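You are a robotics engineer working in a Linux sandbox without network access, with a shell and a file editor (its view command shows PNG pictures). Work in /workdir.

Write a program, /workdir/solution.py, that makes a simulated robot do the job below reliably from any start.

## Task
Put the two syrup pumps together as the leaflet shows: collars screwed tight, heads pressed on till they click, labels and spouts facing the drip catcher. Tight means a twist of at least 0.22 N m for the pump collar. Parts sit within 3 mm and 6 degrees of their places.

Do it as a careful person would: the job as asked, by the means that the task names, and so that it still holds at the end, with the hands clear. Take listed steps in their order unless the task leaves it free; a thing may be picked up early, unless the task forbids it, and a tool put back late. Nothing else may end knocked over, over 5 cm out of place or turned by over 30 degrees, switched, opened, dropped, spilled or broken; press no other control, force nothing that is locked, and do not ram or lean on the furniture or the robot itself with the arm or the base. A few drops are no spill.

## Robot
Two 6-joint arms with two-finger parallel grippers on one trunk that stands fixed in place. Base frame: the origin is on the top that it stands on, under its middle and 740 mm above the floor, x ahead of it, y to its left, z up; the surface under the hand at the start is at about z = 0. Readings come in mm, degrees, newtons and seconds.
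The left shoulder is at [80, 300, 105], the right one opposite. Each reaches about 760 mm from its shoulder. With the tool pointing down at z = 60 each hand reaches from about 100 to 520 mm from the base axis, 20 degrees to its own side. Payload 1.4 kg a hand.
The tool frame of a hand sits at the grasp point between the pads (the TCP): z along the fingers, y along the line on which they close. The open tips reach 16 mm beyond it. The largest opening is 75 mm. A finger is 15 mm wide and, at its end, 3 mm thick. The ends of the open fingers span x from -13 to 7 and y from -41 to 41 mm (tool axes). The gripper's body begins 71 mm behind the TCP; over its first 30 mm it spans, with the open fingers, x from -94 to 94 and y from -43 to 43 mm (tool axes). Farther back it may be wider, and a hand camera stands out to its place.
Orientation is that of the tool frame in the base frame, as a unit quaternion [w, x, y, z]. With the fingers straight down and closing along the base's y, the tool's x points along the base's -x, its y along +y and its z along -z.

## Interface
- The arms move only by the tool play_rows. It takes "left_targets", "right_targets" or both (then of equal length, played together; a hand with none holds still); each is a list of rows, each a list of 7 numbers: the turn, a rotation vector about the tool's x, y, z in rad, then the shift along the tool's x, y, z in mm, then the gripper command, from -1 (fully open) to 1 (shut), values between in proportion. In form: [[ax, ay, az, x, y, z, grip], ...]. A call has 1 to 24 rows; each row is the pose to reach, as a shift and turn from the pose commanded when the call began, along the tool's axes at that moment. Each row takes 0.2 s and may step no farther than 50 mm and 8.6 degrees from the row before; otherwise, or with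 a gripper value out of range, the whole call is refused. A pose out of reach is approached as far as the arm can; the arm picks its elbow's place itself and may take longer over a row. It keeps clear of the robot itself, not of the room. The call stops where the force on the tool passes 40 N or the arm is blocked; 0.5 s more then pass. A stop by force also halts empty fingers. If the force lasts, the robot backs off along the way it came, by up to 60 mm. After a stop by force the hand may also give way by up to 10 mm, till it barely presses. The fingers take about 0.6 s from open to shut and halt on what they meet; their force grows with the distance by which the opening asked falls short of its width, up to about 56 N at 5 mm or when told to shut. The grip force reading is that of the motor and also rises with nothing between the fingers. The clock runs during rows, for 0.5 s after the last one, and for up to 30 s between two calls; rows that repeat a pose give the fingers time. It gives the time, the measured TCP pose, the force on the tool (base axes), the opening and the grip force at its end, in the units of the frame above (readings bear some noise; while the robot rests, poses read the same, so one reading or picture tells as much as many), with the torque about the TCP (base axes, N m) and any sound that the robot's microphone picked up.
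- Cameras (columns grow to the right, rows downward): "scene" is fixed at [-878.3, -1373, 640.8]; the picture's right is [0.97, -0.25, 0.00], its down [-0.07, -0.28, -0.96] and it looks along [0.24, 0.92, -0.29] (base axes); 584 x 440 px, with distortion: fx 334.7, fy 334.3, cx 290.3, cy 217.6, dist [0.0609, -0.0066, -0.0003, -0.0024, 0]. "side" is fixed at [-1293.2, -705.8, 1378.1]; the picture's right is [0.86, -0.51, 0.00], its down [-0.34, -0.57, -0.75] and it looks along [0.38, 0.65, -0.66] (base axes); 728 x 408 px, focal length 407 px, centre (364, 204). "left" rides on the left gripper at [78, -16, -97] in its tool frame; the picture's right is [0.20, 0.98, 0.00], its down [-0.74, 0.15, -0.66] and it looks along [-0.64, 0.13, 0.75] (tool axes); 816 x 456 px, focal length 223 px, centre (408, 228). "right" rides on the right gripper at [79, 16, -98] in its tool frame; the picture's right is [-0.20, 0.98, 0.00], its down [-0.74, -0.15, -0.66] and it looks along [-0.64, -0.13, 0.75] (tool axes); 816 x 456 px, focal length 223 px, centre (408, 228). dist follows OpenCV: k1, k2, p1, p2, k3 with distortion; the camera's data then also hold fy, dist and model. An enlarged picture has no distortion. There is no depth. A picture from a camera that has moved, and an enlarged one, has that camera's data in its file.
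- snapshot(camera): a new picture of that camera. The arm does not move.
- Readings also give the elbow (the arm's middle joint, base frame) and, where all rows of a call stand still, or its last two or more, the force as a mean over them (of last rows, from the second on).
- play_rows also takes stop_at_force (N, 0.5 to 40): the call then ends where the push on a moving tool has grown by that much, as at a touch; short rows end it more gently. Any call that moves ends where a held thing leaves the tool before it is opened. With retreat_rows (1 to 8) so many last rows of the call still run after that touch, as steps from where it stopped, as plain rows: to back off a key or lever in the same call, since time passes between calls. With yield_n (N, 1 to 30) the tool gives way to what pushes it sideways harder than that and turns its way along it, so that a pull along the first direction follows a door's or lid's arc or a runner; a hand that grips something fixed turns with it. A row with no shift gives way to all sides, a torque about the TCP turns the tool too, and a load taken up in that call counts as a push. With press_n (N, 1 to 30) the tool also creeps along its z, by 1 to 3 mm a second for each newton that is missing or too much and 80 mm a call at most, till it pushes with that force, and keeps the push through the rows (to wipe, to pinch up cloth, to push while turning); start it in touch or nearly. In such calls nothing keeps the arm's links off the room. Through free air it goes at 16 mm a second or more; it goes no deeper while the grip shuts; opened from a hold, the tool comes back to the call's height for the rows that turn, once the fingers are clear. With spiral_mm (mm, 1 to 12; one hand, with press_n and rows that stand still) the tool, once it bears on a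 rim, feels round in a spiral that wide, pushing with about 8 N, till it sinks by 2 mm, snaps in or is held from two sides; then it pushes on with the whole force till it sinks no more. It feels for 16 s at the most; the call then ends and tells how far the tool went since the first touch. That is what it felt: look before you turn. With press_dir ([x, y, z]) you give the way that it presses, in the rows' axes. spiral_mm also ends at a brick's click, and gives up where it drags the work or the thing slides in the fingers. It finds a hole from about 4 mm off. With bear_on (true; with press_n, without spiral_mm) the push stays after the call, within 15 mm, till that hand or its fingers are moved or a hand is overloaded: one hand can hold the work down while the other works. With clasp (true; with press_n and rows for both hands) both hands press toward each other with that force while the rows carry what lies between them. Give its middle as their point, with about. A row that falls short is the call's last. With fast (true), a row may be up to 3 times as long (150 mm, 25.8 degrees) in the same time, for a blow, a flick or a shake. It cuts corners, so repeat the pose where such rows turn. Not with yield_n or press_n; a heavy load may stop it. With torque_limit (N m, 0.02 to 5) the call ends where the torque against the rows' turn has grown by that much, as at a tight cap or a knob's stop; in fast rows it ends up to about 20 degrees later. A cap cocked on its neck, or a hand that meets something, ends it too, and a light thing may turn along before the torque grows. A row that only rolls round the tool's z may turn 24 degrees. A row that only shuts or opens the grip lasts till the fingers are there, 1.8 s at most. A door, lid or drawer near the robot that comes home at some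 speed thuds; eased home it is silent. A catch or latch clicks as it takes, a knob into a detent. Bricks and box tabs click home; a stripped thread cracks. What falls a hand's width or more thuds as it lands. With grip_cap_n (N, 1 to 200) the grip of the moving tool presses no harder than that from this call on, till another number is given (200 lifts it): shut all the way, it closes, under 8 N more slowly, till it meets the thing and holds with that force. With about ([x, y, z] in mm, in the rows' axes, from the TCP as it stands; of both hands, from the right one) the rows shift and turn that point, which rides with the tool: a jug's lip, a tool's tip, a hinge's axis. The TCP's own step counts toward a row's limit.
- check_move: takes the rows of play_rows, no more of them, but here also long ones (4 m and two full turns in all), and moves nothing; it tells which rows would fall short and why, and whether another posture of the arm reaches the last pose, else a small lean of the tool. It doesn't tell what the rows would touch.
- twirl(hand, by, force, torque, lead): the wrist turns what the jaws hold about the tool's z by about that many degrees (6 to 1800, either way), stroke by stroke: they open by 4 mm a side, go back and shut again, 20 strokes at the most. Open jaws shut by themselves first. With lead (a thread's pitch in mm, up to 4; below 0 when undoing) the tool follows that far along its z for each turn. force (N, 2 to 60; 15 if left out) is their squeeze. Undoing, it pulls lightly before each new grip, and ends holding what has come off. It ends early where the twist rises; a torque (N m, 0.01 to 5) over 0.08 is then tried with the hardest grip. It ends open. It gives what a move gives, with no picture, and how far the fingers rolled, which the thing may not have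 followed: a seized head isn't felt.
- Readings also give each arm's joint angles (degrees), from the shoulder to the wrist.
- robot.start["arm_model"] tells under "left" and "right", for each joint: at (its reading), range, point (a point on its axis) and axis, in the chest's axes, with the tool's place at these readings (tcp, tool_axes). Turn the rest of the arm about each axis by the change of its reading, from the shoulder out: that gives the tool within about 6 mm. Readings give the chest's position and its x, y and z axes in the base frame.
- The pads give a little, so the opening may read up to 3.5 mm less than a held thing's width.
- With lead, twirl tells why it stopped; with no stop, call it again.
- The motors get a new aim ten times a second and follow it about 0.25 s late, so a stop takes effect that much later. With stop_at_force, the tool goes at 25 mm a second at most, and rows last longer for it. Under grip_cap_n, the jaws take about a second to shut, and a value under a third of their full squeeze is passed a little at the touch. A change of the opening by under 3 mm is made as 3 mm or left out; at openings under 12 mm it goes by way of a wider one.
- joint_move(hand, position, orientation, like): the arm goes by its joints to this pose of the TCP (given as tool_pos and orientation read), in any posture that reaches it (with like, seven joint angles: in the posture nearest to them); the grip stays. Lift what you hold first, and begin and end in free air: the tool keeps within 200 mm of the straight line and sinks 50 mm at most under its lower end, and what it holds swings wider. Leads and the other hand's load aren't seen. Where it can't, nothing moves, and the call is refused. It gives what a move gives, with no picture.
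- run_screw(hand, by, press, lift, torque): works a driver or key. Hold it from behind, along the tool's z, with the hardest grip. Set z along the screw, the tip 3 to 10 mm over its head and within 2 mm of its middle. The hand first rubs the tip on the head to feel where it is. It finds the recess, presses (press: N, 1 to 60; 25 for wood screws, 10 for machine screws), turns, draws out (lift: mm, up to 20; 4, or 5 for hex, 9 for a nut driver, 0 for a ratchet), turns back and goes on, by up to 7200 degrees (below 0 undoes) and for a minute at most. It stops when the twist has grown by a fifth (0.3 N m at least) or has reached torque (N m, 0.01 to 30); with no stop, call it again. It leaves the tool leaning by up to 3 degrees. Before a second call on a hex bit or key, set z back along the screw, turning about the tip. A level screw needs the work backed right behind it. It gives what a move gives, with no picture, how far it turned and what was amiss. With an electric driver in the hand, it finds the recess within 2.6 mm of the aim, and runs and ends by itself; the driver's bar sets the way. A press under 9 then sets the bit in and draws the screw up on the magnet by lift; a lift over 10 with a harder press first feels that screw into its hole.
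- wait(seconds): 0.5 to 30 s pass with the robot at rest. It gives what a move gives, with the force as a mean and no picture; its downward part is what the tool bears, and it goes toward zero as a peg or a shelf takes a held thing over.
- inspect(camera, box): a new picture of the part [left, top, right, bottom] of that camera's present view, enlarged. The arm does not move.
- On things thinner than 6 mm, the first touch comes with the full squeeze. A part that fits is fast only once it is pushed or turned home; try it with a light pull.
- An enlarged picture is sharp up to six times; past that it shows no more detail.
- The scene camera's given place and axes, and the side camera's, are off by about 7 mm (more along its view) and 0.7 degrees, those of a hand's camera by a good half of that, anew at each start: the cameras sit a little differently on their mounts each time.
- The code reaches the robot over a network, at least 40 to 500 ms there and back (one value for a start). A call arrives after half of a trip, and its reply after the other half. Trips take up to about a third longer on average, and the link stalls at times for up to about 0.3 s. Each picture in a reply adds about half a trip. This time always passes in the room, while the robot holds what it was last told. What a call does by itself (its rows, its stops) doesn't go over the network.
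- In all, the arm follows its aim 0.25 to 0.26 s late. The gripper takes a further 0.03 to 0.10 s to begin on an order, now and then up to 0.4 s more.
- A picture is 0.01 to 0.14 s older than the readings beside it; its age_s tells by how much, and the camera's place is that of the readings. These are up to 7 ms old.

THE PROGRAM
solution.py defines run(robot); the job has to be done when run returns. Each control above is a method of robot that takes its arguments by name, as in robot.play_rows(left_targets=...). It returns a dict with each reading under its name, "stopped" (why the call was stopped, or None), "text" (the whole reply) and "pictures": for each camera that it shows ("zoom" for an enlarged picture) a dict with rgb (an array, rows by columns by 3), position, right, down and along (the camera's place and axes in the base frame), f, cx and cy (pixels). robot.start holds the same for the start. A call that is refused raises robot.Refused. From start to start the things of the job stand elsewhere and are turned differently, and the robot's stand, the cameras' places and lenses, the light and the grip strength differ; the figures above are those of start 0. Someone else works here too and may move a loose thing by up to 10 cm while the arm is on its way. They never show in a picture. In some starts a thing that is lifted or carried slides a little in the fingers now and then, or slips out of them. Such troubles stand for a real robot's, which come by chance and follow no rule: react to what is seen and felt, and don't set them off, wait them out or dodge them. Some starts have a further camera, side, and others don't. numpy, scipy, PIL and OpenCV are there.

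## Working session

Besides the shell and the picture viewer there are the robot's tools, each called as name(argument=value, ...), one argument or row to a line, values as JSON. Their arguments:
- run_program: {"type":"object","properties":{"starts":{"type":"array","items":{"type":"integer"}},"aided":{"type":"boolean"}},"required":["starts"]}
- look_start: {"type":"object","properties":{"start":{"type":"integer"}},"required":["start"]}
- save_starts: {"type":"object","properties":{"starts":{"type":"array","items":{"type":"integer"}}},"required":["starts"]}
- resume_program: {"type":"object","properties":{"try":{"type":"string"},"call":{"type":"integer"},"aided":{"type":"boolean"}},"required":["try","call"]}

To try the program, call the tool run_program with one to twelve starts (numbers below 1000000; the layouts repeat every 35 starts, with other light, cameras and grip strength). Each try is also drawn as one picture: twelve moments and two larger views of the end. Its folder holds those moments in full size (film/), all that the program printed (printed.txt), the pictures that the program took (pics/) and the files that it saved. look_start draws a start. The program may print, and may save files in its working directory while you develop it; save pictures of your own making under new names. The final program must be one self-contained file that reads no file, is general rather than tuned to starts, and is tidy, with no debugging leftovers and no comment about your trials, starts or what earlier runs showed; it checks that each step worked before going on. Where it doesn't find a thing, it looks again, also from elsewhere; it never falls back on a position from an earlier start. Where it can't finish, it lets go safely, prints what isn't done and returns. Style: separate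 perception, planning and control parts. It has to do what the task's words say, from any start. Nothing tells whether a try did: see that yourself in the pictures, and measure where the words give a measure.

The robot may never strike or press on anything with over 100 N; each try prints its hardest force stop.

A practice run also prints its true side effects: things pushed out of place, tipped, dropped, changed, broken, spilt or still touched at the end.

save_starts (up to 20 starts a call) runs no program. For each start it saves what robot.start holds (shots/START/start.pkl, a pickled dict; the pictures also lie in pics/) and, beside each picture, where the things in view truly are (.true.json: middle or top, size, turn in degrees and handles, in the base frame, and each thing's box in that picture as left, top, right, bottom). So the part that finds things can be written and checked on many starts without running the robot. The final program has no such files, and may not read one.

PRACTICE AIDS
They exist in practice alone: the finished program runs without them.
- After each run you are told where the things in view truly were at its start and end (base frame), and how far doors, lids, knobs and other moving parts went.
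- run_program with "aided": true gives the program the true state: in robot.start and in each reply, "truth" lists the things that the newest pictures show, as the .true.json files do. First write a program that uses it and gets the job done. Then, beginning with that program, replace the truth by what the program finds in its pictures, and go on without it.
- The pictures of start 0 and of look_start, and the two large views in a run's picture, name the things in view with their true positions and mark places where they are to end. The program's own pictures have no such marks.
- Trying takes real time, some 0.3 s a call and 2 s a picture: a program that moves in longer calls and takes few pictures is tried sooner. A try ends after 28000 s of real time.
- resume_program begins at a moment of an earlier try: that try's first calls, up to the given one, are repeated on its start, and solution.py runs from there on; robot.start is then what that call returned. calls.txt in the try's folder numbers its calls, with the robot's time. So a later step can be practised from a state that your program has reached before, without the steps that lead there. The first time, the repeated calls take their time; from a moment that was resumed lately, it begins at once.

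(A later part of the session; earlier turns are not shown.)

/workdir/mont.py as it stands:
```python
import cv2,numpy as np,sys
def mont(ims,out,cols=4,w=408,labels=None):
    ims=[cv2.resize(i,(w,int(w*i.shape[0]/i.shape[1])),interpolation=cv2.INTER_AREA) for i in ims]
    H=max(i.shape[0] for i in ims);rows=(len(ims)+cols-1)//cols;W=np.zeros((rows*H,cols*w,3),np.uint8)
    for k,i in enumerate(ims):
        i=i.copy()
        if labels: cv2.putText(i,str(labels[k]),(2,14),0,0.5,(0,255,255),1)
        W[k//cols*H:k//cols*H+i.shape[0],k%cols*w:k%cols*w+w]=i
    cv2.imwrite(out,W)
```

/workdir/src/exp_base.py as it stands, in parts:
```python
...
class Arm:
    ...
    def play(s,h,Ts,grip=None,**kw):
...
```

View /workdir/pics/a.png

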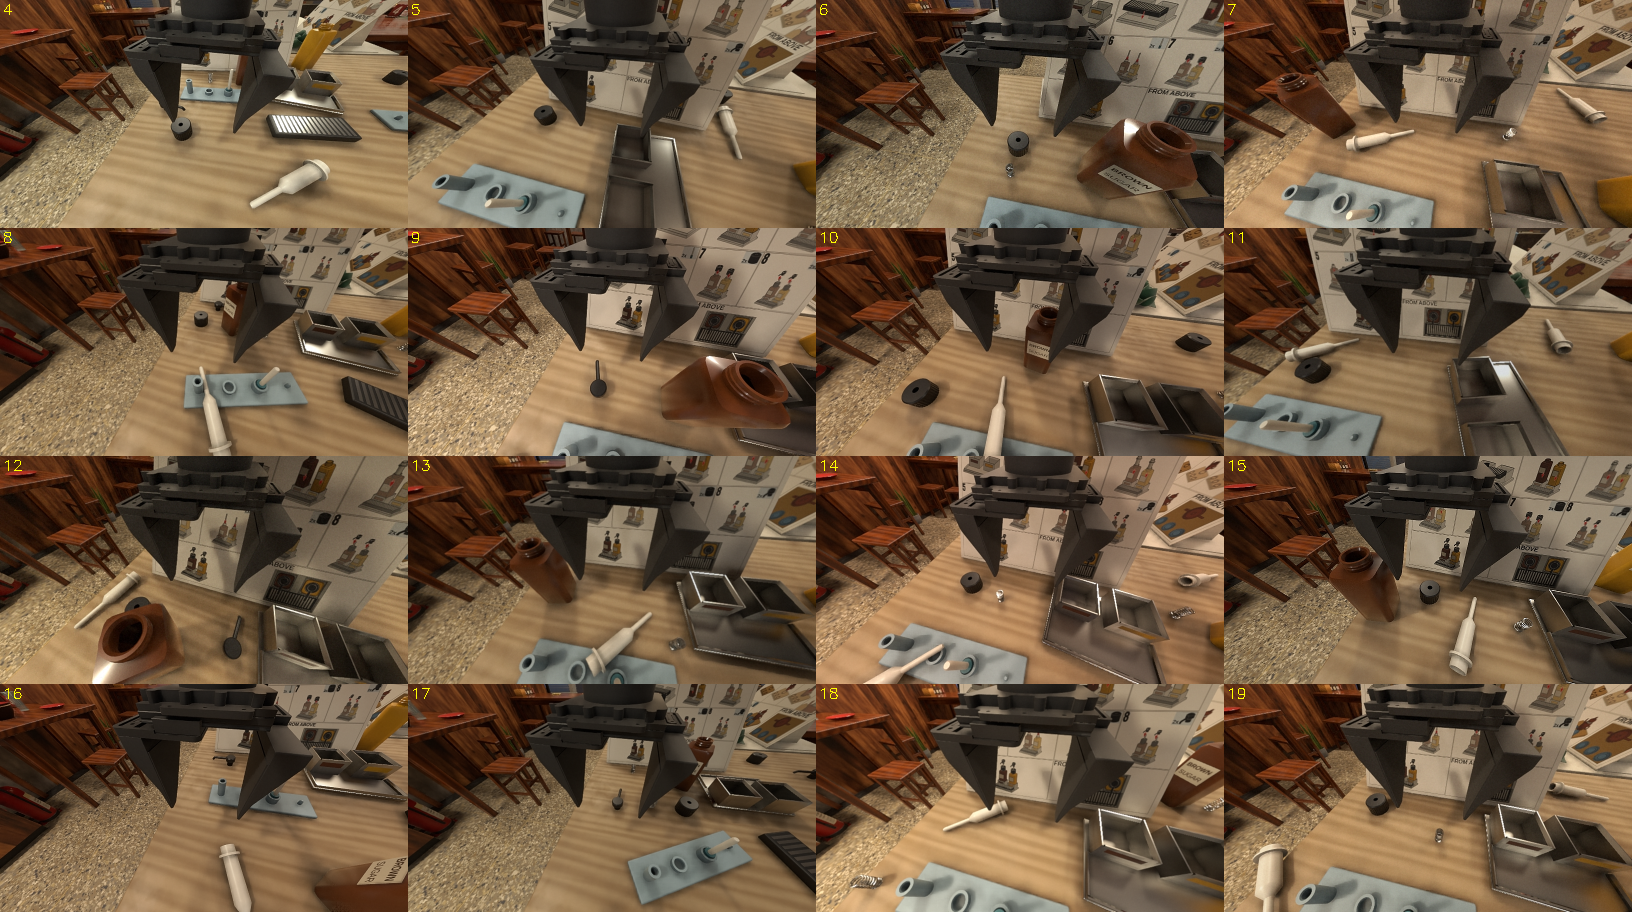

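```bash
cd /workdir; mkdir -p old; mv src/kin.py src/exp_base.py old/; cat > src/a_geometry.py <<'E'
"""Assembles the two syrup pumps of the leaflet with a two-armed robot.

Parts of this file:
  geometry     poses, arm kinematics and the shapes of the parts
  perception   self-calibration, finding the parts, measuring their poses
  planning     clearance checks, paths, grasps and ways to bring a part to its place
  control      arm motions and the skills that pick, fit, screw and press
  job          the steps of the leaflet in their order, each one checked

Lengths are in mm, angles in degrees, forces in N. A pose is a 4 x 4 matrix in the base frame.
"""
import itertools
from dataclasses import dataclass, field, replace

import cv2
import numpy as np
from scipy import ndimage
from scipy.spatial.transform import Rotation

# ======================================================================================
# Geometry: poses and kinematics
# ======================================================================================

HANDS = ("left", "right")
SIDE = {"left": 1, "right": -1}
OTHER = {"left": "right", "right": "left"}
UP = np.array([0.0, 0.0, 1.0])
TOOL_DOWN = np.diag([-1.0, 1.0, -1.0])
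JOINT_LOW = np.array([-148.0, -88.0, 2.0, -88.0, 2.0, -118.0])
JOINT_HIGH = np.array([173.0, 118.0, 175.0, 88.0, 178.0, 118.0])
SHOULDER_OFFSET, UPPER_ARM, FOREARM, WRIST_DROP = 20.0, 264.0, (245.0, 60.0), 74.0
WRIST_TO_TCP = np.array([-44.0, 0.0, -166.3])
FULL_OPENING = 75.0


def turn(axis, degrees):
    """Rotation matrices about the x (0), y (1) or z (2) axis."""
    angle = np.radians(np.asarray(degrees, float))
    i, j = (axis + 1) % 3, (axis + 2) % 3
    rotation = np.zeros(angle.shape + (3, 3))
    rotation[..., axis, axis] = 1.0
    rotation[..., i, i] = rotation[..., j, j] = np.cos(angle)
    rotation[..., j, i] = np.sin(angle)
    rotation[..., i, j] = -np.sin(angle)
    return rotation


def pose(rotation=np.eye(3), position=(0.0, 0.0, 0.0)):
    rotation, position = np.asarray(rotation, float), np.asarray(position, float)
    result = np.zeros(np.broadcast_shapes(rotation.shape[:-2], position.shape[:-1]) + (4, 4))
    result[..., :3, :3], result[..., :3, 3], result[..., 3, 3] = rotation, position, 1.0
    return result


def shift(x=0.0, y=0.0, z=0.0):
    return pose(position=(x, y, z))


def upright(x, y, z=0.0, yaw=0.0):
    return pose(turn(2, yaw), (x, y, z))


def inverse(frame):
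    back = np.swapaxes(frame[..., :3, :3], -1, -2)
    return pose(back, -np.einsum("...ij,...j->...i", back, frame[..., :3, 3]))


def apply(frame, points):
    """Points given in a frame, expressed in that frame's parent."""
    return np.asarray(points, float) @ frame[:3, :3].T + frame[:3, 3]


def moved(frame, offset):
    """The frame shifted along the base axes."""
    return pose(frame[..., :3, :3], frame[..., :3, 3] + np.asarray(offset, float))


def small_motion(vector):
    """The pose given by a rotation vector in degrees and a shift."""
    return pose(Rotation.from_rotvec(vector[..., :3], degrees=True).as_matrix(), vector[..., 3:])


def rotation_vector(rotation):
    return Rotation.from_matrix(rotation).as_rotvec(degrees=True)


def difference(a, b):
    """Turn and shift from pose b to pose a, along the base axes."""
    return np.concatenate([rotation_vector(a[..., :3, :3] @ np.swapaxes(b[..., :3, :3], -1, -2)),
                           a[..., :3, 3] - b[..., :3, 3]], -1)


def blend(a, b, share):
    """Poses on the straight way from a to b."""
    step = np.multiply.outer(share, difference(b, a))
    return pose(small_motion(step)[..., :3, :3] @ a[:3, :3], a[:3, 3] + step[..., 3:])


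def norm(vectors):
    return np.linalg.norm(vectors, axis=-1)


def unit(vectors):
    return vectors / np.maximum(norm(vectors), 1e-12)[..., None]


def wrap(degrees, period=360.0):
    return (degrees + period / 2) % period - period / 2


def yaw_of(frame):
    return float(np.degrees(np.arctan2(frame[1, 0], frame[0, 0])))


def lean_of(frame):
    """Angle between the frame's z and the vertical."""
    return float(np.degrees(np.arccos(np.clip(frame[2, 2], -1.0, 1.0))))


def arm_base(hand):
    return np.array([60.0, 300.0 * SIDE[hand], 105.0])


def arm_frames(hand, joints):
    """For joint angles (..., 6): a point on each joint's axis, the axes, and the tool pose."""
    q, side = np.moveaxis(np.asarray(joints, float), -1, 0), SIDE[hand]
    swing = turn(2, -side * q[0])
    upper = swing @ turn(1, q[1])
    fore = upper @ turn(1, q[2] - 90)
    wrist = fore @ turn(1, q[3] - 90)
    palm = wrist @ turn(0, side * (q[4] - 90))
    tool = palm @ turn(2, side * q[5])
    shoulder = arm_base(hand) + swing[..., 0] * SHOULDER_OFFSET
    elbow = shoulder + upper[..., 2] * UPPER_ARM
    bend = elbow + fore[..., 0] * FOREARM[0] + fore[..., 2] * FOREARM[1]
    centre = bend - wrist[..., 2] * WRIST_DROP
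    points = np.stack([shoulder - swing[..., 0] * SHOULDER_OFFSET, shoulder, elbow, bend, centre, centre], -2)
    axes = np.stack([-side * swing[..., 2], swing[..., 1], swing[..., 1], swing[..., 1],
                     side * wrist[..., 0], side * palm[..., 2]], -2)
    return points, axes, pose(tool @ TOOL_DOWN, centre + tool @ WRIST_TO_TCP)


def tool_pose(hand, joints):
    return arm_frames(hand, joints)[2]


def joint_angles(hand, tool):
    """Joint angles (..., 6) that give the tool poses; NaN where the arm is too short."""
    side, rotation = SIDE[hand], tool[..., :3, :3] @ TOOL_DOWN
    centre = tool[..., :3, 3] - rotation @ WRIST_TO_TCP - arm_base(hand)
    swing = np.degrees(np.arctan2(centre[..., 1], centre[..., 0]))
    local = turn(2, -swing) @ rotation
    pitch = np.arctan2(local[..., 0, 2], local[..., 2, 2])
    sideways = np.degrees(np.arcsin(np.clip(-local[..., 1, 2], -1.0, 1.0)))
    roll = np.degrees(np.arctan2(local[..., 1, 0], local[..., 1, 1]))
    out = np.hypot(centre[..., 0], centre[..., 1]) - SHOULDER_OFFSET + WRIST_DROP * np.sin(pitch)
    high = centre[..., 2] + WRIST_DROP * np.cos(pitch)
    forearm = np.hypot(*FOREARM)
    cosine = (out ** 2 + high ** 2 - UPPER_ARM ** 2 - forearm ** 2) / (2 * UPPER_ARM * forearm)
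    fold = np.arccos(np.where(np.abs(cosine) <= 1, cosine, np.nan))
    shoulder = np.degrees(np.arctan2(out, high)
                          - np.arctan2(forearm * np.sin(fold), UPPER_ARM + forearm * np.cos(fold)))
    elbow = np.degrees(fold + np.arctan2(FOREARM[1], FOREARM[0]))
    return np.stack([-side * swing, shoulder, elbow, np.degrees(pitch) + 180 - shoulder - elbow,
                     90 + side * sideways, side * roll], -1)


def joint_margin(joints):
    """Degrees left to the nearest end of a joint's range; negative when out of reach."""
    return np.nan_to_num(np.minimum(joints - JOINT_LOW, JOINT_HIGH - joints).min(-1), nan=-99.0)


def gravity_torques(hand, joints):
    """Torque (N m) that the arm's own weight puts on each joint."""
    points, axes, tool = arm_frames(hand, joints)
    centres = [(points[..., k, :] + points[..., k + 1, :]) / 2 for k in (1, 2, 3, 4)]
    centres.append(points[..., 5, :] + tool[..., :3, :3] @ (15.0, 0.0, 60.0))
    torques = np.zeros(np.shape(joints))
    for link, (centre, mass) in enumerate(zip(centres, (1.2, 1.0, 0.45, 0.35, 0.7)), start=1):
        moment = np.cross(centre[..., None, :] - points, -UP * mass * 9.81e-3)
        torques += (moment * axes).sum(-1) * (np.arange(6) <= link)
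    return torques
E
cat > src/c_calibration.py <<'E'
# ======================================================================================
# Perception: pictures and self-calibration
# ======================================================================================

CAMERA_MOUNT = {
    "left": pose(Rotation.from_matrix([[0.2030, -0.7384, -0.6431], [0.9792, 0.1531, 0.1332],
                                       [0.0, -0.6567, 0.7541]]).as_matrix(), (78.85, -15.65, -97.15)),
    "right": pose(Rotation.from_matrix([[-0.2030, -0.7384, -0.6431], [0.9792, -0.1531, -0.1332],
                                        [0.0, -0.6567, 0.7541]]).as_matrix(), (78.55, 17.85, -98.75)),
}
WIDE_SIZE, WIDE_FOCAL = np.array([816, 456]), 223.0


@dataclass
class View:
    """One picture of a hand camera, with the state of that arm."""
    hand: str
    rgb: np.ndarray
    focal: float
    centre: np.ndarray
    joints: np.ndarray
    play: float
    opening: float
    camera: np.ndarray = None
    cache: dict = field(default_factory=dict)

    def project(self, points):
        """Pixel coordinates (OpenCV's convention) and depths of base-frame points."""
        local = (points - self.camera[:3, 3]) @ self.camera[:3, :3]
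        depth = local[..., 2]
        return local[..., :2] / np.maximum(depth, 1.0)[..., None] * self.focal + self.centre, depth

    def rays(self, pixels):
        """Directions, in the camera's frame, of the rays through pixels."""
        flat = (np.asarray(pixels, float) - self.centre) / self.focal
        return unit(np.concatenate([flat, np.ones(flat.shape[:-1] + (1,))], -1))

    def inside(self, pixels, depth, border=2.0):
        size = np.array(self.rgb.shape[1::-1])
        return (depth > 20) & ((pixels >= border) & (pixels <= size - 1 - border)).all(-1)


class ArmModel:
    """How one arm and its camera truly stand for given motor readings.

    Each joint has an offset, bends under gravity and has some play; the camera sits a
    little off its nominal mount.
    """
    EXPECTED = np.concatenate([np.zeros(12), [0, 0.05, 0.08, 0.3, 0.6, 0.6], [0.1, 0.1, 0.1, 0.05, 0.05, 0.03]])
    SPREAD = np.concatenate([[1.5, 1.0, 1.0, 2.0, 2.0, 2.0], [0.4] * 3, [3.0] * 3,
                             [1e-3, 0.02, 0.04, 0.12, 0.4, 0.4], [0.05, 0.1, 0.1, 0.06, 0.06, 0.05]])

    def __init__(self, hand, values=EXPECTED):
        self.hand, self.values = hand, values.copy()

    def joint_error(self, joints, play):
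        load = gravity_torques(self.hand, joints)
        side = np.tanh(load / 0.05)
        side[..., 0] = play
        return self.values[:6] + self.values[12:18] * load + self.values[18:24] * side

    def mount(self):
        return CAMERA_MOUNT[self.hand] @ small_motion(self.values[6:12])

    def tool(self, joints, play=0.0):
        return tool_pose(self.hand, joints + self.joint_error(joints, play))

    def camera(self, joints, play=0.0):
        return self.tool(joints, play) @ self.mount()

    def motor_angles(self, tool, play=0.0):
        """The readings at which the tool truly has the given poses."""
        true = joint_angles(self.hand, tool)
        return true - self.joint_error(true - self.values[:6], play)


def find_features(view):
    """Rays and descriptors of the room's features, taken from an angle-true copy of a wide view."""
    scale, half = 600.0, np.array([376.0, 260.0])
    grid = (np.stack(np.meshgrid(np.arange(2 * half[0]), np.arange(2 * half[1])), -1) - half) / scale

    def flat(points):
        return 2 * points / (1 - (points ** 2).sum(-1, keepdims=True))

    source = (flat(grid) * view.focal + view.centre).astype(np.float32)
    grey = cv2.remap(cv2.cvtColor(view.rgb, cv2.COLOR_RGB2GRAY), source, None, cv2.INTER_CUBIC)
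    free = cv2.remap(np.uint8(~hand_mask(view, grow=8)), source, None, cv2.INTER_NEAREST)
    sift = cv2.SIFT_create(2000, contrastThreshold=0.015, enable_precise_upscale=True)
    points, descriptors = sift.detectAndCompute(grey, cv2.erode(free, np.ones((7, 7), np.uint8)))
    if descriptors is None:
        return np.zeros((0, 3)), np.zeros((0, 128), np.float32)
    pixels = flat((np.array([point.pt for point in points]) - half) / scale) * view.focal + view.centre
    return view.rays(pixels), np.sqrt(descriptors / descriptors.sum(1, keepdims=True))


def match_features(first, second):
    """Pairs of rays that show the same feature and agree on one relative camera pose."""
    if min(len(first[0]), len(second[0])) < 20:
        return None
    likeness = first[1] @ second[1].T
    rows, best = np.arange(len(likeness)), likeness.argmax(1)
    top, mutual = likeness[rows, best], likeness.argmax(0)[best] == rows
    likeness[rows, best] = 0
    distinct = mutual & (1 - top < 0.64 * (1 - likeness.max(1)))
    a, b = first[0][distinct], second[0][best[distinct]]
    if len(a) < 14:
        return None
    _, agree = cv2.findEssentialMat(a[:, :2] / a[:, 2:], b[:, :2] / b[:, 2:], np.eye(3),
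                                    cv2.USAC_ACCURATE, 0.999, 2.0 / WIDE_FOCAL)
    if agree is None or agree.sum() < 12:
        return None
    return a[agree.ravel() > 0], b[agree.ravel() > 0]


class Calibration:
    """Fits both arm models to the features that overlapping wide views have in common."""
    VIEW_SPREAD = np.array([0.05, 0.05, 0.05, 0.25, 0.25, 0.25])
    RAY_NOISE = 0.6 / WIDE_FOCAL

    def __init__(self):
        self.models = {hand: ArmModel(hand) for hand in HANDS}
        self.views, self.features, self.pairs = [], [], []

    def add(self, view):
        features = find_features(view)
        for index, earlier in enumerate(self.features):
            rays = match_features(earlier, features)
            if rays:
                self.pairs.append((index, len(self.views), *rays))
        self.views.append(view)
        self.features.append(features)

    def _cameras(self, values):
        cameras = np.zeros((len(self.views), 4, 4))
        for hand, own in zip(HANDS, values[:48].reshape(2, 24)):
            mine = [k for k, view in enumerate(self.views) if view.hand == hand]
            cameras[mine] = ArmModel(hand, own).camera(np.array([self.views[k].joints for k in mine]),
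                                                       np.array([self.views[k].play for k in mine]))
        slack = values[48:].reshape(-1, 6)
        return pose(small_motion(slack)[:, :3, :3] @ cameras[:, :3, :3], cameras[:, :3, 3] + slack[:, 3:])

    def _epipolar_system(self, cameras, tolerance):
        """Normal equations of the matches for a small turn and shift of each camera."""
        hessian, gradient, misses = np.zeros((6 * len(cameras),) * 2), np.zeros(6 * len(cameras)), []
        for i, j, rays_i, rays_j in self.pairs:
            a, b = rays_i @ cameras[i, :3, :3].T, rays_j @ cameras[j, :3, :3].T
            base = cameras[j, :3, 3] - cameras[i, :3, 3]
            normal, across_a, across_b = np.cross(a, b), np.cross(b, base), np.cross(base, a)
            size = np.sqrt((across_a ** 2 + across_b ** 2).sum(1) + 25.0)[:, None]
            miss = normal @ base / size[:, 0]
            by_shift = (normal - miss[:, None] * (np.cross(across_a, b) + np.cross(a, across_b)) / size) / size
            rows = np.hstack([np.radians(np.cross(a, across_a)) / size, -by_shift,
                              np.radians(np.cross(b, across_b)) / size, by_shift])
            weight = 1 / (1 + (miss / tolerance) ** 2) ** 2 / self.RAY_NOISE ** 2
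            index = np.r_[6 * i:6 * i + 6, 6 * j:6 * j + 6]
            hessian[np.ix_(index, index)] += rows.T @ (rows * weight[:, None])
            gradient[index] += rows.T @ (miss * weight)
            misses.append(np.abs(miss))
        return hessian, gradient, np.concatenate(misses)

    def solve(self):
        """Updates the arm models and the views' cameras; returns the typical miss in pixels."""
        if not self.pairs:
            return np.inf
        count = len(self.views)
        expected = np.concatenate([ArmModel.EXPECTED] * 2 + [np.zeros(6 * count)])
        spread = np.concatenate([ArmModel.SPREAD] * 2 + [self.VIEW_SPREAD] * count)
        values = expected.copy()
        for step in range(24):
            cameras = self._cameras(values)
            chain = np.column_stack([difference(self._cameras(values + 1e-3 * axis), cameras).ravel() / 1e-3
                                     for axis in np.eye(len(values))[:48]] + [np.eye(6 * count)])
            tolerance = max(0.1 * 0.7 ** step, 1.3 * self.RAY_NOISE)
            hessian, gradient, misses = self._epipolar_system(cameras, tolerance)
            trust = (1.3 * self.RAY_NOISE / tolerance) ** 2
            values -= np.linalg.solve(trust * chain.T @ hessian @ chain + np.diag(spread ** -2),
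                                      trust * chain.T @ gradient + (values - expected) / spread ** 2)
        for hand, own in zip(HANDS, values[:48].reshape(2, 24)):
            self.models[hand].values = own.copy()
        for view, camera in zip(self.views, self._cameras(values)):
            view.camera = camera
        return float(np.median(misses) * WIDE_FOCAL)
E
cat > dev.py <<'E'
import glob,pickle,sys,os,time,json
for _f in sorted(glob.glob('/workdir/src/[a-z]_*.py')): exec(compile(open(_f).read(),_f,'exec'))
np.set_printoptions(precision=2,suppress=True,linewidth=170)
from mont import mont
def unquat(q): return Rotation.from_quat([q[1],q[2],q[3],q[0]]).as_matrix()
def old_views(run):
    L=pickle.load(open(f'runs/{run}/log.pkl','rb'));V=[];play={h:0 for h in HANDS};last={h:0.4 for h in HANDS}
    for e in L:
        if e['kind']=='play':
            h=e['hand'];q=e['r'][h+'_joint angles'][0];play[h]=np.clip(play[h]-(q-last[h])/0.1,-1,1);last[h]=q;continue
        h=e['hand'];p=list(e['r']['pics'].values())[0]
        T=pose(Rotation.from_matrix(np.c_[p['right'],p['down'],p['along']]).as_matrix(),p['position'])
        v=View(h,cv2.imread(f"runs/{run}/im{e['n']:04d}.png")[...,::-1].copy(),p['f'],np.array([p['cx'],p['cy']])-0.5,joint_angles(h,T@inverse(CAMERA_MOUNT[h])),play[h],75.,T)
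        v.n=e['n'];v.kind=e['kind'];V.append(v)
    return V
E
cat > t.py <<'E'
exec(open('dev.py').read())
masks={h:cv2.imread(f'pics/mask_{h}.png',0)>0 for h in HANDS}
def hand_mask(v,grow=0): return masks[v.hand]
for run in ('007_start1','007_start6'):
    V=old_views(run);W=[v for v in V if v.kind=='snap'][:44]
    res=[]
    for sub in (W[0::2],W[1::2],W):
        t=time.time();C=Calibration()
        for v in sub: C.add(v)
        t1=time.time();m=C.solve();print(run,len(C.pairs),sum(len(p[2]) for p in C.pairs),m,t1-t,time.time()-t1)
        res.append(np.array([C.models[v.hand].camera(v.joints,v.play) for v in W]))
    for h in HANDS: print(C.models[h].values)
    print('slack',difference(np.array([v.camera for v in W]),res[2]).std(0))
    d=difference(res[0],res[1]);print('half vs half',d.mean(0),d.std(0))
    for v in V:
        if v.kind=='snap': cam=v.camera if any(v is w for w in W) else C.models[v.hand].camera(v.joints,v.play)
        v.camera=cam
    pickle.dump(([dict(v.__dict__) for v in V],{h:C.models[h].values for h in HANDS}),open(f'pics/cal_{run}.pkl','wb'))
E
python3 t.py
```

```text
007_start1 198 12530 0.0953755153904161 7.701143264770508 1.664673089981079
007_start1 197 13392 0.11088818169302254 7.626796722412109 1.673356533050537
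007_start1 815 55171 0.10210458854524687 26.630768537521362 4.113800764083862
[-0.75 -0.03 -0.08  0.4  -1.73  0.33  0.02 -0.3  -0.19 -1.54 -0.58 -0.47  0.    0.04  0.04  0.36  0.42  0.53  0.1   0.28  0.1   0.05  0.17  0.01]
[ 0.68  0.35 -0.44 -0.37  1.06 -0.97 -0.33 -0.04  0.01 -1.97 -3.42  2.98  0.    0.04  0.04  0.31  0.64  0.41  0.12  0.11  0.1   0.05  0.09  0.01]
slack [0.03 0.02 0.06 0.18 0.17 0.11]
half vs half [-0.02  0.01 -0.19  0.44 -1.07  0.27] [0.04 0.06 0.06 1.18 0.47 0.38]
007_start6 218 14617 0.10842397223172759 6.773225784301758 1.7833638191223145
007_start6 222 19138 0.1126129779323281 5.700635194778442 1.8286354541778564
007_start6 907 71033 0.10578063974046752 20.70685076713562 4.460883855819702
[ 1.2  -0.05  0.07 -3.25  0.4  -2.58  0.19  0.25  0.25  1.93  3.5  -2.44  0.    0.05  0.05  0.28  1.52 -0.09  0.14  0.14  0.1   0.05 -0.02 -0.01]
[-0.72 -0.14  0.67 -1.35  0.39 -2.04  0.04  0.01 -0.08 -0.48 -2.66 -0.76  0.    0.04  0.06  0.39 -0.18  0.38  0.09  0.16  0.11  0.05  0.12 -0.03]
slack [0.13 0.09 0.08 0.38 0.28 0.28]
half vs half [ 0.07  0.18 -0.09  0.78 -0.65  0.19] [0.11 0.13 0.06 1.27 0.74 0.66]
```

```bash
cd /workdir; cat > t.py <<'E'
exec(open('dev.py').read())
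from scipy.optimize import least_squares
masks={h:cv2.imread(f'pics/mask_{h}.png',0)>0 for h in HANDS}
def hand_mask(v,grow=0): return masks[v.hand]
for run in ('007_start1','007_start6'):
    V=old_views(run);W=[v for v in V if v.kind=='snap'][:44]
    C=Calibration()
    for v in W: C.add(v)
    C.VIEW_SPREAD=np.array([.5,.5,.5,2,2,2]);print(C.solve())
    T=np.array([v.camera for v in W]);H,g,_=C._epipolar_system(T,1.3*C.RAY_NOISE)
    pickle.dump(([(v.hand,v.joints,v.play) for v in W],T,H),open(f'pics/free_{run}.pkl','wb'))
E
python3 t.py; cat > t2.py <<'E'
exec(open('dev.py').read())
from scipy.optimize import least_squares
for run in ('007_start1','007_start6'):
    W,T,H=pickle.load(open(f'pics/free_{run}.pkl','rb'))
    Q=np.array([w[1] for w in W]);PL=np.array([w[2] for w in W])
    DIR=np.sign(np.diff(Q,axis=0,prepend=Q[:1]*0))
    for mode in ('','b','g','s','t','d','l','c','gs','gb'):
        def res(p,ret=False):
            out=[]
            for k,h in enumerate(HANDS):
                a=p[7+k*48:7+k*48+48];m=ArmModel(h,ArmModel.EXPECTED+a[:24]);sl=slice(22*k,22*k+22);q=Q[sl];x=a[24:]
                qt=q+m.joint_error(q,PL[sl])
                if 'g' in mode: qt=qt+x[:6]*(q-[0,0,90,60,90,0])/57.3
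                if 's' in mode: qt=qt+x[6:12]*np.sin(np.radians(q))+x[12:18]*np.cos(np.radians(q))
                if 't' in mode: qt=qt+x[6:12]*np.sin(np.radians(2*q))+x[12:18]*np.cos(np.radians(2*q))
                if 'd' in mode: qt=qt+x[6:12]*DIR[sl]
                P,A,M=arm_frames(h,qt);M=M@m.mount()
                if 'l' in mode: M[:,:3,3]+=np.einsum('nij,i->nj',unit(np.diff(P[:,:5],axis=1)),x[:4])+np.einsum('nij,i->nj',A[:,[1,4]],x[4:6])
                if 'c' in mode: M=pose(Rotation.from_rotvec(np.einsum('nij,i->nj',np.cross(A[:,:5],A[:,1:]),x[:5]),degrees=True).as_matrix()@M[:,:3,:3],M[:,:3,3])
                if 'b' in mode and k: M=shift(*arm_base(h))@small_motion(x[18:24])@shift(*-arm_base(h))@M
                M=small_motion(p[:6])@M;M[:,:3,3]*=1+p[6]/100
                out.append(difference(M,T[sl]))
            out=np.vstack(out)
            if ret: return out
            return np.r_[(out/[.04,.04,.04,.3,.3,.3]).ravel(),p[:7]*.1,np.concatenate([np.r_[p[7+k*48:31+k*48]/ArmModel.SPREAD,p[31+k*48:55+k*48]*.5] for k in (0,1)])]
        r=least_squares(res,np.zeros(103),max_nfev=8);o=res(r.x,True)
        print(run,mode,o.std(0),round(r.cost))
        if mode in 'gs' and mode: print(r.x[31:49],r.x[79:97])
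E
python3 t2.py
```

```text
0.09996393020408198
0.09900451921232982
007_start1  [0.04 0.02 0.06 0.34 0.34 0.29] 166
007_start1 b [0.03 0.02 0.06 0.29 0.31 0.18] 133
007_start1 g [0.03 0.02 0.06 0.29 0.34 0.24] 146
[ 0.02 -0.35 -0.27 -0.11 -0.13 -0.03  0.   -0.    0.    0.    0.   -0.   -0.    0.   -0.    0.    0.   -0.  ] [ 0.    0.11 -0.08 -0.02 -0.02 -0.02  0.    0.    0.    0.    0.    0.    0.    0.    0.    0.    0.    0.  ]
007_start1 s [0.03 0.02 0.06 0.29 0.33 0.24] 138
[ 0.    0.   -0.   -0.    0.    0.    0.02 -0.54 -0.22  0.16  0.08 -0.05 -0.09  0.71  0.25  0.22  0.17 -0.02] [ 0.   -0.   -0.    0.   -0.   -0.   -0.01  0.11 -0.12 -0.06 -0.15 -0.01 -0.11  0.11  0.06 -0.04  0.08 -0.03]
007_start1 t [0.03 0.02 0.06 0.29 0.33 0.25] 136
007_start1 d [0.03 0.02 0.04 0.31 0.31 0.28] 116
007_start1 l [0.03 0.02 0.06 0.27 0.33 0.17] 135
007_start1 c [0.04 0.02 0.06 0.34 0.34 0.29] 165
007_start1 gs [0.03 0.02 0.06 0.28 0.33 0.25] 135
[-0.19  0.02 -0.05 -0.95  0.4  -0.04  0.22 -0.55 -0.19  0.74  0.07  0.03 -0.07  0.64  0.2  -0.55  0.61 -0.02] [-0.25  0.74  0.67  0.42  0.78 -0.02  0.26 -0.65 -0.33 -0.25 -0.17  0.02 -0.15  0.11  0.74  0.36  0.98 -0.03]
007_start1 gb [0.03 0.02 0.06 0.27 0.31 0.16] 122
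007_start6  [0.16 0.09 0.08 0.83 0.78 0.58] 971
007_start6 b [0.09 0.08 0.06 0.79 0.65 0.29] 539
007_start6 g [0.15 0.09 0.08 0.79 0.78 0.54] 909
[-0.05  0.27  0.07  0.12 -0.2  -0.02  0.    0.   -0.    0.    0.   -0.   -0.   -0.   -0.   -0.   -0.   -0.  ] [ 0.1  -0.17  0.26  0.17 -0.14 -0.08  0.    0.    0.    0.    0.    0.    0.    0.    0.    0.    0.    0.  ]
007_start6 s [0.14 0.09 0.07 0.73 0.76 0.5 ] 812
[ 0.    0.    0.   -0.    0.   -0.   -0.02  0.5  -0.4   0.32 -0.17 -0.13  0.27 -2.01 -0.15  0.02  0.24  0.01] [ 0.   -0.    0.   -0.    0.   -0.    0.2  -0.38 -0.05 -0.15  1.04 -0.1  -0.31  0.81 -0.21 -0.26  0.38  0.03]
007_start6 t [0.14 0.09 0.08 0.73 0.75 0.5 ] 820
007_start6 d [0.15 0.09 0.08 0.81 0.75 0.56] 917
007_start6 l [0.15 0.09 0.08 0.69 0.67 0.43] 848
007_start6 c [0.15 0.09 0.07 0.84 0.79 0.54] 921
007_start6 gs [0.13 0.09 0.07 0.72 0.76 0.48] 783
[-0.71  1.16  0.46 -0.04 -0.62  0.14  0.72 -0.69 -0.5   0.33 -0.21 -0.37  0.14 -2.03  0.33 -0.03 -0.45 -0.06] [-0.2   5.58  1.57  0.91 -2.37 -0.07  0.39 -6.07 -0.55 -0.63  1.39  0.02 -0.44  0.82  1.33  0.48 -2.18  0.03]
007_start6 gb [0.09 0.08 0.05 0.76 0.65 0.28] 506
```

```bash
cd /workdir; cat > t2.py <<'E'
exec(open('dev.py').read())
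from scipy.optimize import least_squares
for run in ('007_start6','007_start1'):
    W,T,H=pickle.load(open(f'pics/free_{run}.pkl','rb'))
    Q=np.array([w[1] for w in W]);PL=np.array([w[2] for w in W])
    for k,h in enumerate(HANDS):
        sl=slice(22*k,22*k+22);q=Q[sl]
        def res(p,ret=False):
            m=ArmModel(h,ArmModel.EXPECTED+p[7:]);M=shift(*arm_base(h))@small_motion(p[:6])@shift(*-arm_base(h))@m.camera(q,PL[sl]);M[:,:3,3]*=1+p[6]/100
            out=difference(M,T[sl])
            if ret: return out,M
            return np.r_[(out/[.04,.04,.04,.3,.3,.3]).ravel(),p[:7]*.3,p[7:]/ArmModel.SPREAD]
        r=least_squares(res,np.zeros(31),max_nfev=18,loss='soft_l1');o,M=res(r.x,True)
        print(run,h,o.std(0),r.x[:7],r.x[7:]+ArmModel.EXPECTED)
        if run[-1]=='6':
            P,A,_=arm_frames(h,q)
            for i in range(22):
                J=np.r_[A[i].T,np.radians(np.cross(A[i],M[i,:3,3]-P[i])).T]
                print(q[i].round(0),-np.linalg.solve(J,o[i]),gravity_torques(h,q[i])[1:])
E
python3 t2.py
```

```text
007_start6 left [0.13 0.1  0.07 1.92 2.63 2.42] [ 0.15  0.47 -0.56 -0.02  0.1   0.03 -0.23] [ 0.55 -0.48 -0.47 -0.96  0.39 -1.94  0.16 -0.15  0.64  0.58  0.63  0.03  0.    0.05 -0.   -0.07  0.73  0.58  0.14  0.2  -0.27 -0.72  0.05 -0.03]
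[   0.  -19.   75.   73.   60. -103.] [-0.87  0.77 -1.29  0.72 -0.54 -0.44] [1.75 4.38 1.05 0.07 0.09]
[  54.  -22.  103.   80.  141. -112.] [ 1.64  1.18 -0.46  1.13  0.4   2.58] [ 1.91  4.95  0.4  -0.36  0.  ]
[  35.  -29.  106.   54.  138. -100.] [ 1.24  0.49 -0.46  0.84  0.87  1.18] [ 1.4   5.28  0.86 -0.25  0.07]
[-24.  -6.  73.  83.  97. -55.] [-0.69  0.55 -0.9   0.11 -0.3  -0.62] [ 3.73  4.58  0.6  -0.12  0.05]
[ 21.  10.  50.  55.  93. -94.] [-0.01  0.6  -1.29  0.74  0.03  0.01] [ 6.19  4.77  1.21 -0.05  0.09]
[  2.   7.  72.  23.  57. 102.] [-0.39 -1.07  2.58 -1.43 -0.33 -0.25] [ 6.61  5.68  1.19  0.07 -0.1 ]
[ -4. -14.  99.  66.  57. 108.] [-0.52 -0.88  1.19 -0.32 -0.37 -0.47] [ 3.4   5.31  0.62  0.27 -0.03]
[ 12. -14. 106.  28.  62.  71.] [-0.54 -0.92  1.88 -0.8  -0.49 -0.32] [ 3.9   5.9   1.07  0.14 -0.09]
[ 29. -14.  88.  72.  71. -58.] [-0.6   0.48 -0.52  0.01 -0.43 -0.36] [2.98 4.98 0.71 0.04 0.03]
[ -6.  -3.  47.  71. 128. -84.] [ 0.4   1.24 -2.44  1.36  0.33  0.19] [ 3.18  3.59  1.07 -0.14  0.1 ]
[   9.    9.   65.   50.  101. -108.] [ 0.12  0.17 -0.46  0.32  0.14  0.09] [ 6.75  5.43  1.09 -0.1   0.08]
[   5.  -22.   84.   44.  102. -111.] [ 0.25  0.09 -0.44  0.43  0.23  0.06] [ 1.92  4.97  1.27 -0.05  0.09]
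[ 24. -27.  80.  42.  73. 105.] [-0.03 -0.85  1.61 -0.68 -0.03 -0.01] [ 0.67  4.37  1.29  0.02 -0.1 ]
[  19.   16.   66.   33.  112. -114.] [ 0.28 -0.12  0.22 -0.04  0.26  0.13] [ 7.93  5.77  1.17 -0.1   0.08]
[-29.  -1.  73.  55. 111. -80.] [-0.22  0.27 -0.52  0.2  -0.12 -0.21] [ 5.09  5.22  1.   -0.15  0.08]
[ 10. -26.  62.  80. 101. -92.] [-0.35  0.87 -1.96  0.89 -0.46  0.03] [-0.45  3.06  1.18 -0.08  0.09]
[  0. -13. 120.  21. 143. -81.] [ 0.41 -0.23  0.3   0.35  0.29  0.51] [ 3.98  5.79  0.85 -0.24  0.09]
[ 21. -22.  56.  72.  76.  98.] [-0.87 -0.48  1.25 -0.58 -1.11  0.01] [-0.06  2.97  1.25  0.06 -0.1 ]
[ -24.  -18.   95.   34.   76. -113.] [-0.52 -0.22  0.11  0.22 -0.37 -0.22] [3.25 5.7  1.28 0.   0.09]
[  8. -28.  52.  67.  46. 113.] [-25.53  -0.24   1.3   -1.01 -25.54  -0.16] [-1.73  2.04  1.16  0.01 -0.09]
[   2.  -17.  100.   56.  114. -105.] [ 0.35  0.21 -0.2   0.12  0.18  0.39] [ 3.11  5.47  0.84 -0.19  0.06]
[  -5.    7.   41.   70.  139. -102.] [ 0.6   1.53 -2.73  1.49  0.51  0.41] [ 4.7   3.78  1.   -0.18  0.08]
007_start6 right [0.04 0.1  0.06 0.8  0.35 0.28] [-0.08 -0.46 -0.31  0.48 -0.04 -0.79  0.19] [-0.3   0.31  0.7  -1.05  0.27 -1.76  0.07  0.15 -0.23 -0.8  -2.28 -0.74 -0.    0.05  0.03  0.34  0.5   0.55  0.13  0.05  0.39 -0.24  0.1  -0.01]
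[-10.  16.  61.  86.  47.  14.] [ 0.07  0.02 -0.13  0.02  0.02  0.1 ] [ 6.82  4.67  0.27  0.28 -0.07]
[ -5. -18. 101.  57.  51.  24.] [ 0.02  0.04  0.03 -0.1   0.02  0.05] [ 2.81  5.35  0.72  0.22 -0.07]
[ 30. -22. 108.  54. 102. -23.] [ 0.06  0.04  0.02 -0.03  0.06  0.01] [ 2.54  5.48  0.76 -0.09  0.04]
[  13.   -6.   45.   79.   64. -115.] [-0.27 -0.27  0.48 -0.19 -0.24 -0.14] [2.45 3.28 1.2  0.05 0.09]
[  14.   29.   38.   59.  126. -110.] [ 0.    0.02  0.07 -0.13 -0.09 -0.06] [ 8.87  4.98  0.99 -0.19  0.07]
[ -0. -30.  64.  75.  44.  96.] [-0.46 -0.67  0.34 -0.12 -0.23 -0.03] [-1.16  2.82  1.07  0.12 -0.09]
[ 19. -15.  92.  85.  84. -80.] [-0.05 -0.03  0.    0.03  0.09 -0.06] [ 2.74  4.82  0.41 -0.05  0.03]
[-21.   1.  61.  86.  45.   6.] [ 0.01 -0.03  0.    0.02 -0.02  0.01] [ 4.46  4.26  0.56  0.25 -0.07]
[ 32. -24.  59.  65.  63. 108.] [-0.27  0.02  0.03  0.08 -0.3  -0.12] [-0.2   3.03  1.23  0.05 -0.09]
[ -7. -17.  74.  67.  40.  50.] [-0.03  0.    0.01 -0.05 -0.01  0.07] [ 2.02  4.32  0.88  0.21 -0.09]
[  24.   -9.   89.   79.  109. -100.] [-0.12  0.03 -0.13  0.08 -0.08 -0.07] [ 3.68  4.99  0.48 -0.21  0.03]
[ 20.  -2.  78.  67.  81. -22.] [-0.02 -0.02  0.04 -0.03  0.07 -0.09] [4.87 5.1  0.73 0.02 0.01]
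[ 19. -15.  82.  86.  67. -60.] [-0.11  0.01 -0.01  0.04  0.   -0.08] [2.42 4.53 0.57 0.07 0.02]
[ 7. 13. 48. 72. 71. 57.] [ 0.08 -0.03  0.01 -0.02  0.05  0.03] [ 6.27  4.51  0.91  0.15 -0.08]
[ 10.  26.  32.  70.  80. 107.] [ 0.06  0.03 -0.02 -0.08  0.02  0.01] [ 8.    4.5   1.06  0.1  -0.08]
[  28.  -22.  109.   32.   98. -109.] [-0.02  0.09  0.01 -0.07  0.   -0.06] [ 2.86  5.9   1.17 -0.07  0.08]
[  15.   -8.   40.   76.  118. -112.] [-0.19 -0.05  0.01  0.05 -0.26 -0.04] [ 1.67  2.78  1.19 -0.09  0.08]
[ -9. -13.  87.  69.  66.  97.] [ 0.12  0.06 -0.09  0.01  0.07  0.08] [ 3.24  5.08  0.77  0.21 -0.06]
[ 2. -6. 35. 64. 60. 94.] [ 0.13 -0.48  0.94 -0.48  0.21  0.05] [ 1.69  2.52  1.23  0.02 -0.1 ]
[ 17. -22. 100.  64.  68.  -6.] [-0.07  0.02 -0.07  0.07 -0.03 -0.03] [ 2.2   5.18  0.73  0.12 -0.02]
[-14. -11.  99.  52.  65.   3.] [ 0.03  0.02  0.06 -0.08 -0.01  0.02] [ 4.02  5.51  0.75  0.14 -0.04]
[ 17. -25.  76.  84.  81. 111.] [-0.03 -0.04  0.11 -0.09 -0.09 -0.05] [ 0.55  3.97  0.96  0.11 -0.06]
007_start1 left [0.03 0.02 0.08 0.37 0.37 0.18] [ 0.11  0.05  0.78 -0.93  1.4   0.54 -0.24] [-0.15  0.05 -0.26  0.48 -1.74  0.38  0.02 -0.32 -0.18 -1.49 -0.75 -0.51 -0.    0.04  0.04  0.34  0.54  0.51  0.12  0.28  0.1   0.05  0.15  0.  ]
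007_start1 right [0.03 0.02 0.03 0.22 0.22 0.17] [ 0.1  -0.06  0.71  0.31  0.16  0.79 -0.05] [ 0.2   0.31 -0.06 -0.96  1.09 -0.82 -0.32  0.05 -0.09 -2.2  -3.72  3.34  0.    0.04  0.03  0.36  0.65  0.44  0.12  0.14  0.1   0.35  0.11  0.01]
```

```bash
cd /workdir; cat > t2.py <<'E'
exec(open('dev.py').read())
for run in ('007_start6','007_start1'):
    V=old_views(run);out=[]
    for v in V:
        if v.kind=='snap': w=v;continue
        k=w.focal/v.focal;A=np.array([[k,0,w.centre[0]-k*v.centre[0]],[0,k,w.centre[1]-k*v.centre[1]]])
        a=cv2.warpAffine(cv2.cvtColor(w.rgb,7),A,(816,456),flags=cv2.INTER_CUBIC|cv2.WARP_INVERSE_MAP).astype('f4');b=cv2.GaussianBlur(cv2.cvtColor(v.rgb,7).astype('f4'),(0,0),0.5/k)
        try: c,M=cv2.findTransformECC(a,b,np.eye(2,3,dtype='f4'),cv2.MOTION_TRANSLATION)
        except: continue
        out.append([v.n,1/k,*(M[:,2]*k),np.abs(v.joints-w.joints).max()])
    out=np.array(out);print(out[:,2:].mean(0),out[:,2:].std(0));print(out[:14].T)
E
python3 t2.py
cat > t2.py <<'E'
exec(open('dev.py').read())
from scipy.optimize import least_squares
masks={h:cv2.imread(f'pics/mask_{h}.png',0)>0 for h in HANDS}
def hand_mask(v,grow=0): return masks[v.hand]
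for run in ('007_start6',):
    V=old_views(run);W=[v for v in V if v.kind=='snap'][:44]
    C=Calibration()
    for v in W: C.add(v)
    C.VIEW_SPREAD=np.array([.5,.5,.5,2,2,2]);P0=list(C.pairs)
    def cost(p):
        def fix(r,i):
            a=p[4*(i>=22):][:4];x=r[:,:2]/r[:,2:];x=(x+a[1:3]/223)*(1+a[0]/100);x=x*(1+a[3]/100*(x**2).sum(1,keepdims=True));return unit(np.c_[x,np.ones(len(x))])
        C.pairs=[(i,j,fix(a,i),fix(b,j)) for i,j,a,b in P0]
        m=C.solve();T=np.array([v.camera for v in W]);_,_,mi=C._epipolar_system(T,1.3*C.RAY_NOISE)
        M=np.array([C.models[v.hand].camera(v.joints,v.play) for v in W])
        return round(np.minimum(mi*223,0.5).mean(),5),difference(T,M).std(0)
    print(cost(np.zeros(8)))
    for k in range(4):
        for s in (-1,1):
            p=np.zeros(8);p[k]=p[k+4]=s*(0.1 if k==3 else 0.4);print(k,s,cost(p))
E
python3 t2.py
```

```text
[-0.03 -0.04  0.  ] [0.09 0.06 0.  ]
[[ 5.    6.    9.   12.   15.   16.   19.   20.   26.   27.   30.   31.   34.   35.  ]
 [ 2.78  3.08  5.07  3.93  2.92  5.07  5.07  2.5   4.85  2.68  2.11  5.07  2.25  5.07]
 [-0.04 -0.14 -0.16 -0.07 -0.06 -0.04 -0.22 -0.08  0.03 -0.02  0.    0.12 -0.02 -0.12]
 [-0.05 -0.02 -0.02 -0.02 -0.05 -0.11 -0.14  0.02 -0.06 -0.01 -0.03  0.08  0.02 -0.09]
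 [ 0.    0.    0.01  0.    0.    0.    0.    0.    0.    0.    0.    0.    0.    0.  ]]
[-0.   -0.02  0.02] [0.1  0.08 0.03]
[[ 5.    6.    9.   12.   13.   16.   17.   20.   21.   26.   27.   32.   36.   37.  ]
 [ 3.62  2.87  3.96  3.63  5.07  4.85  5.07  5.07  3.48  2.45  5.04  5.07  3.41  4.11]
 [-0.2  -0.1  -0.04  0.07  0.02  0.14  0.09  0.06  0.07 -0.05  0.04 -0.24  0.06 -0.04]
 [-0.17 -0.09 -0.    0.1  -0.05  0.03 -0.11 -0.03 -0.01 -0.05  0.07  0.17 -0.11 -0.02]
 [ 0.    0.    0.    0.    0.    0.03  0.03  0.    0.    0.    0.    0.07  0.1   0.11]]
(np.float64(0.1567), array([0.18, 0.12, 0.08, 0.82, 0.75, 0.66]))
0 -1 (np.float64(0.16099), array([0.18, 0.13, 0.11, 0.81, 0.72, 0.68]))
0 1 (np.float64(0.16081), array([0.19, 0.13, 0.07, 0.87, 0.8 , 0.68]))
1 -1 (np.float64(0.15962), array([0.19, 0.12, 0.08, 0.95, 0.79, 0.72]))
1 1 (np.float64(0.15978), array([0.18, 0.13, 0.08, 0.76, 0.77, 0.63]))
2 -1 (np.float64(0.15835), array([0.19, 0.13, 0.08, 0.87, 0.77, 0.67]))
2 1 (np.float64(0.15845), array([0.18, 0.12, 0.08, 0.79, 0.74, 0.66]))
3 -1 (np.float64(0.15791), array([0.19, 0.13, 0.09, 0.84, 0.76, 0.7 ]))
3 1 (np.float64(0.15833), array([0.18, 0.12, 0.07, 0.82, 0.75, 0.62]))
```

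```bash
cd /workdir; cat > t2.py <<'E'
exec(open('dev.py').read())
def gn(res,n,it=12):
    p=np.zeros(n)
    for _ in range(it):
        r=res(p);J=np.column_stack([(res(p+1e-4*e)-r)/1e-4 for e in np.eye(n)]);w=1/np.sqrt(1+(r/3)**2)
        p=p-np.linalg.lstsq(J*w[:,None],r*w,rcond=None)[0]
    return p
for run in ('007_start6','007_start1'):
    W,T,H=pickle.load(open(f'pics/free_{run}.pkl','rb'))
    Q=np.array([w[1] for w in W]);PL=np.array([w[2] for w in W])
    for k,h in enumerate(HANDS):
        sl=slice(22*k,22*k+22);q=Q[sl]
        def res(p,ret=False):
            m=ArmModel(h,ArmModel.EXPECTED+p[7:]);M=shift(*arm_base(h))@small_motion(p[:6])@shift(*-arm_base(h))@m.camera(q,PL[sl]);M[:,:3,3]*=1+p[6]/100
            out=difference(M,T[sl])
            if ret: return out,M
            return np.r_[(out/[.04,.04,.04,.3,.3,.3]).ravel(),p[:7]*.3,p[7:]/ArmModel.SPREAD]
        x=gn(res,31);o,M=res(x,True)
        print(run,h,o.std(0),x[:7],x[7:]+ArmModel.EXPECTED)
        if run[-1]=='6' and k==0:
            for i in np.argsort(q[:,5]):
                print(q[i].round(0),turn(2,q[i,0])@o[i,:3],turn(2,q[i,0])@o[i,3:],gravity_torques(h,q[i])[1:])
E
python3 t2.py
```

```text
007_start6 left [0.13 0.08 0.06 1.2  1.   0.28] [ 0.12  0.6  -0.81 -3.42 -1.75 -2.04  0.41] [ 0.16 -0.37 -0.   -3.22  0.29 -2.61  0.2   0.25  0.23  2.    4.22 -2.87  0.    0.04  0.02  0.29  0.72  0.38  0.14  0.21  0.1   0.05  0.09  0.01]
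[  19.   16.   66.   33.  112. -114.] [-0.03 -0.03 -0.  ] [0.05 0.   0.03] [ 7.93  5.77  1.17 -0.1   0.08]
[ -24.  -18.   95.   34.   76. -113.] [ 0.01  0.01 -0.04] [ 0.16 -0.34  0.02] [3.25 5.7  1.28 0.   0.09]
[  54.  -22.  103.   80.  141. -112.] [-0.04 -0.04 -0.01] [-0.28 -0.01  0.64] [ 1.91  4.95  0.4  -0.36  0.  ]
[   5.  -22.   84.   44.  102. -111.] [0.01 0.03 0.03] [-0.02 -0.25 -0.28] [ 1.92  4.97  1.27 -0.05  0.09]
[   9.    9.   65.   50.  101. -108.] [-0.04 -0.04 -0.03] [ 0.33  0.05 -0.37] [ 6.75  5.43  1.09 -0.1   0.08]
[   2.  -17.  100.   56.  114. -105.] [ 0.04  0.   -0.03] [-0.04 -0.05  0.22] [ 3.11  5.47  0.84 -0.19  0.06]
[   0.  -19.   75.   73.   60. -103.] [ 0.04 -0.01 -0.13] [ 0.07 -0.42 -0.17] [1.75 4.38 1.05 0.07 0.09]
[  -5.    7.   41.   70.  139. -102.] [-0.    0.02  0.04] [-0.04  0.39  0.14] [ 4.7   3.78  1.   -0.18  0.08]
[  35.  -29.  106.   54.  138. -100.] [-0.08 -0.01  0.07] [-0.15 -0.15 -0.14] [ 1.4   5.28  0.86 -0.25  0.07]
[ 21.  10.  50.  55.  93. -94.] [-0.04 -0.06 -0.01] [-0.12  0.05 -0.01] [ 6.19  4.77  1.21 -0.05  0.09]
[ 10. -26.  62.  80. 101. -92.] [0.22 0.25 0.07] [ 0.83 -0.86  0.5 ] [-0.45  3.06  1.18 -0.08  0.09]
[ -6.  -3.  47.  71. 128. -84.] [0.01 0.01 0.06] [ 0.08  0.17 -0.04] [ 3.18  3.59  1.07 -0.14  0.1 ]
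[  0. -13. 120.  21. 143. -81.] [ 0.03 -0.    0.02] [-0.28 -0.11 -0.12] [ 3.98  5.79  0.85 -0.24  0.09]
[-29.  -1.  73.  55. 111. -80.] [-0.04 -0.02  0.01] [ 0.13  0.02 -0.07] [ 5.09  5.22  1.   -0.15  0.08]
[ 29. -14.  88.  72.  71. -58.] [ 0.1   0.01 -0.02] [-0.18  0.33 -0.05] [2.98 4.98 0.71 0.04 0.03]
[-24.  -6.  73.  83.  97. -55.] [-0.05  0.02  0.01] [ 0.38 -0.12 -0.08] [ 3.73  4.58  0.6  -0.12  0.05]
[ 12. -14. 106.  28.  62.  71.] [-0.01  0.01  0.01] [-0.16  0.28  0.12] [ 3.9   5.9   1.07  0.14 -0.09]
[ 21. -22.  56.  72.  76.  98.] [ 0.32 -0.14  0.18] [-2.14 -1.11  0.12] [-0.06  2.97  1.25  0.06 -0.1 ]
[  2.   7.  72.  23.  57. 102.] [-0.1   0.04 -0.03] [-0.16  0.22  0.25] [ 6.61  5.68  1.19  0.07 -0.1 ]
[ 24. -27.  80.  42.  73. 105.] [ 0.01  0.02 -0.01] [-0.52 -0.16  0.07] [ 0.67  4.37  1.29  0.02 -0.1 ]
[ -4. -14.  99.  66.  57. 108.] [ 0.05  0.1  -0.01] [ 0.54  0.05 -0.03] [ 3.4   5.31  0.62  0.27 -0.03]
[  8. -28.  52.  67.  46. 113.] [ 0.46  0.03 -0.01] [-4.43 -5.27 -0.76] [-1.73  2.04  1.16  0.01 -0.09]
007_start6 right [0.03 0.11 0.06 0.8  0.22 0.22] [-0.04 -0.57 -0.49  1.51  0.13 -1.69  0.19] [-0.1   0.4   0.8  -1.15  0.29 -1.97  0.07  0.02 -0.07 -0.26 -2.33 -1.14  0.    0.05  0.03  0.35  0.71  0.29  0.12  0.03  0.11  0.05  0.09  0.02]
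007_start1 left [0.03 0.02 0.08 0.35 0.39 0.18] [ 0.11  0.06  0.78 -0.95  1.46  0.66 -0.26] [-0.16  0.06 -0.27  0.47 -1.75  0.36  0.03 -0.3  -0.19 -1.54 -0.79 -0.47 -0.    0.04  0.04  0.34  0.55  0.52  0.11  0.27  0.1   0.05  0.15  0.  ]
007_start1 right [0.03 0.02 0.03 0.22 0.22 0.17] [ 0.1  -0.07  0.76  0.34  0.15  0.78 -0.05] [ 0.15  0.32 -0.06 -0.66  1.09 -0.96 -0.32 -0.04  0.01 -1.9  -3.72  3.29  0.    0.04  0.03  0.36  0.63  0.44  0.12  0.14  0.1   0.05  0.11  0.01]
```

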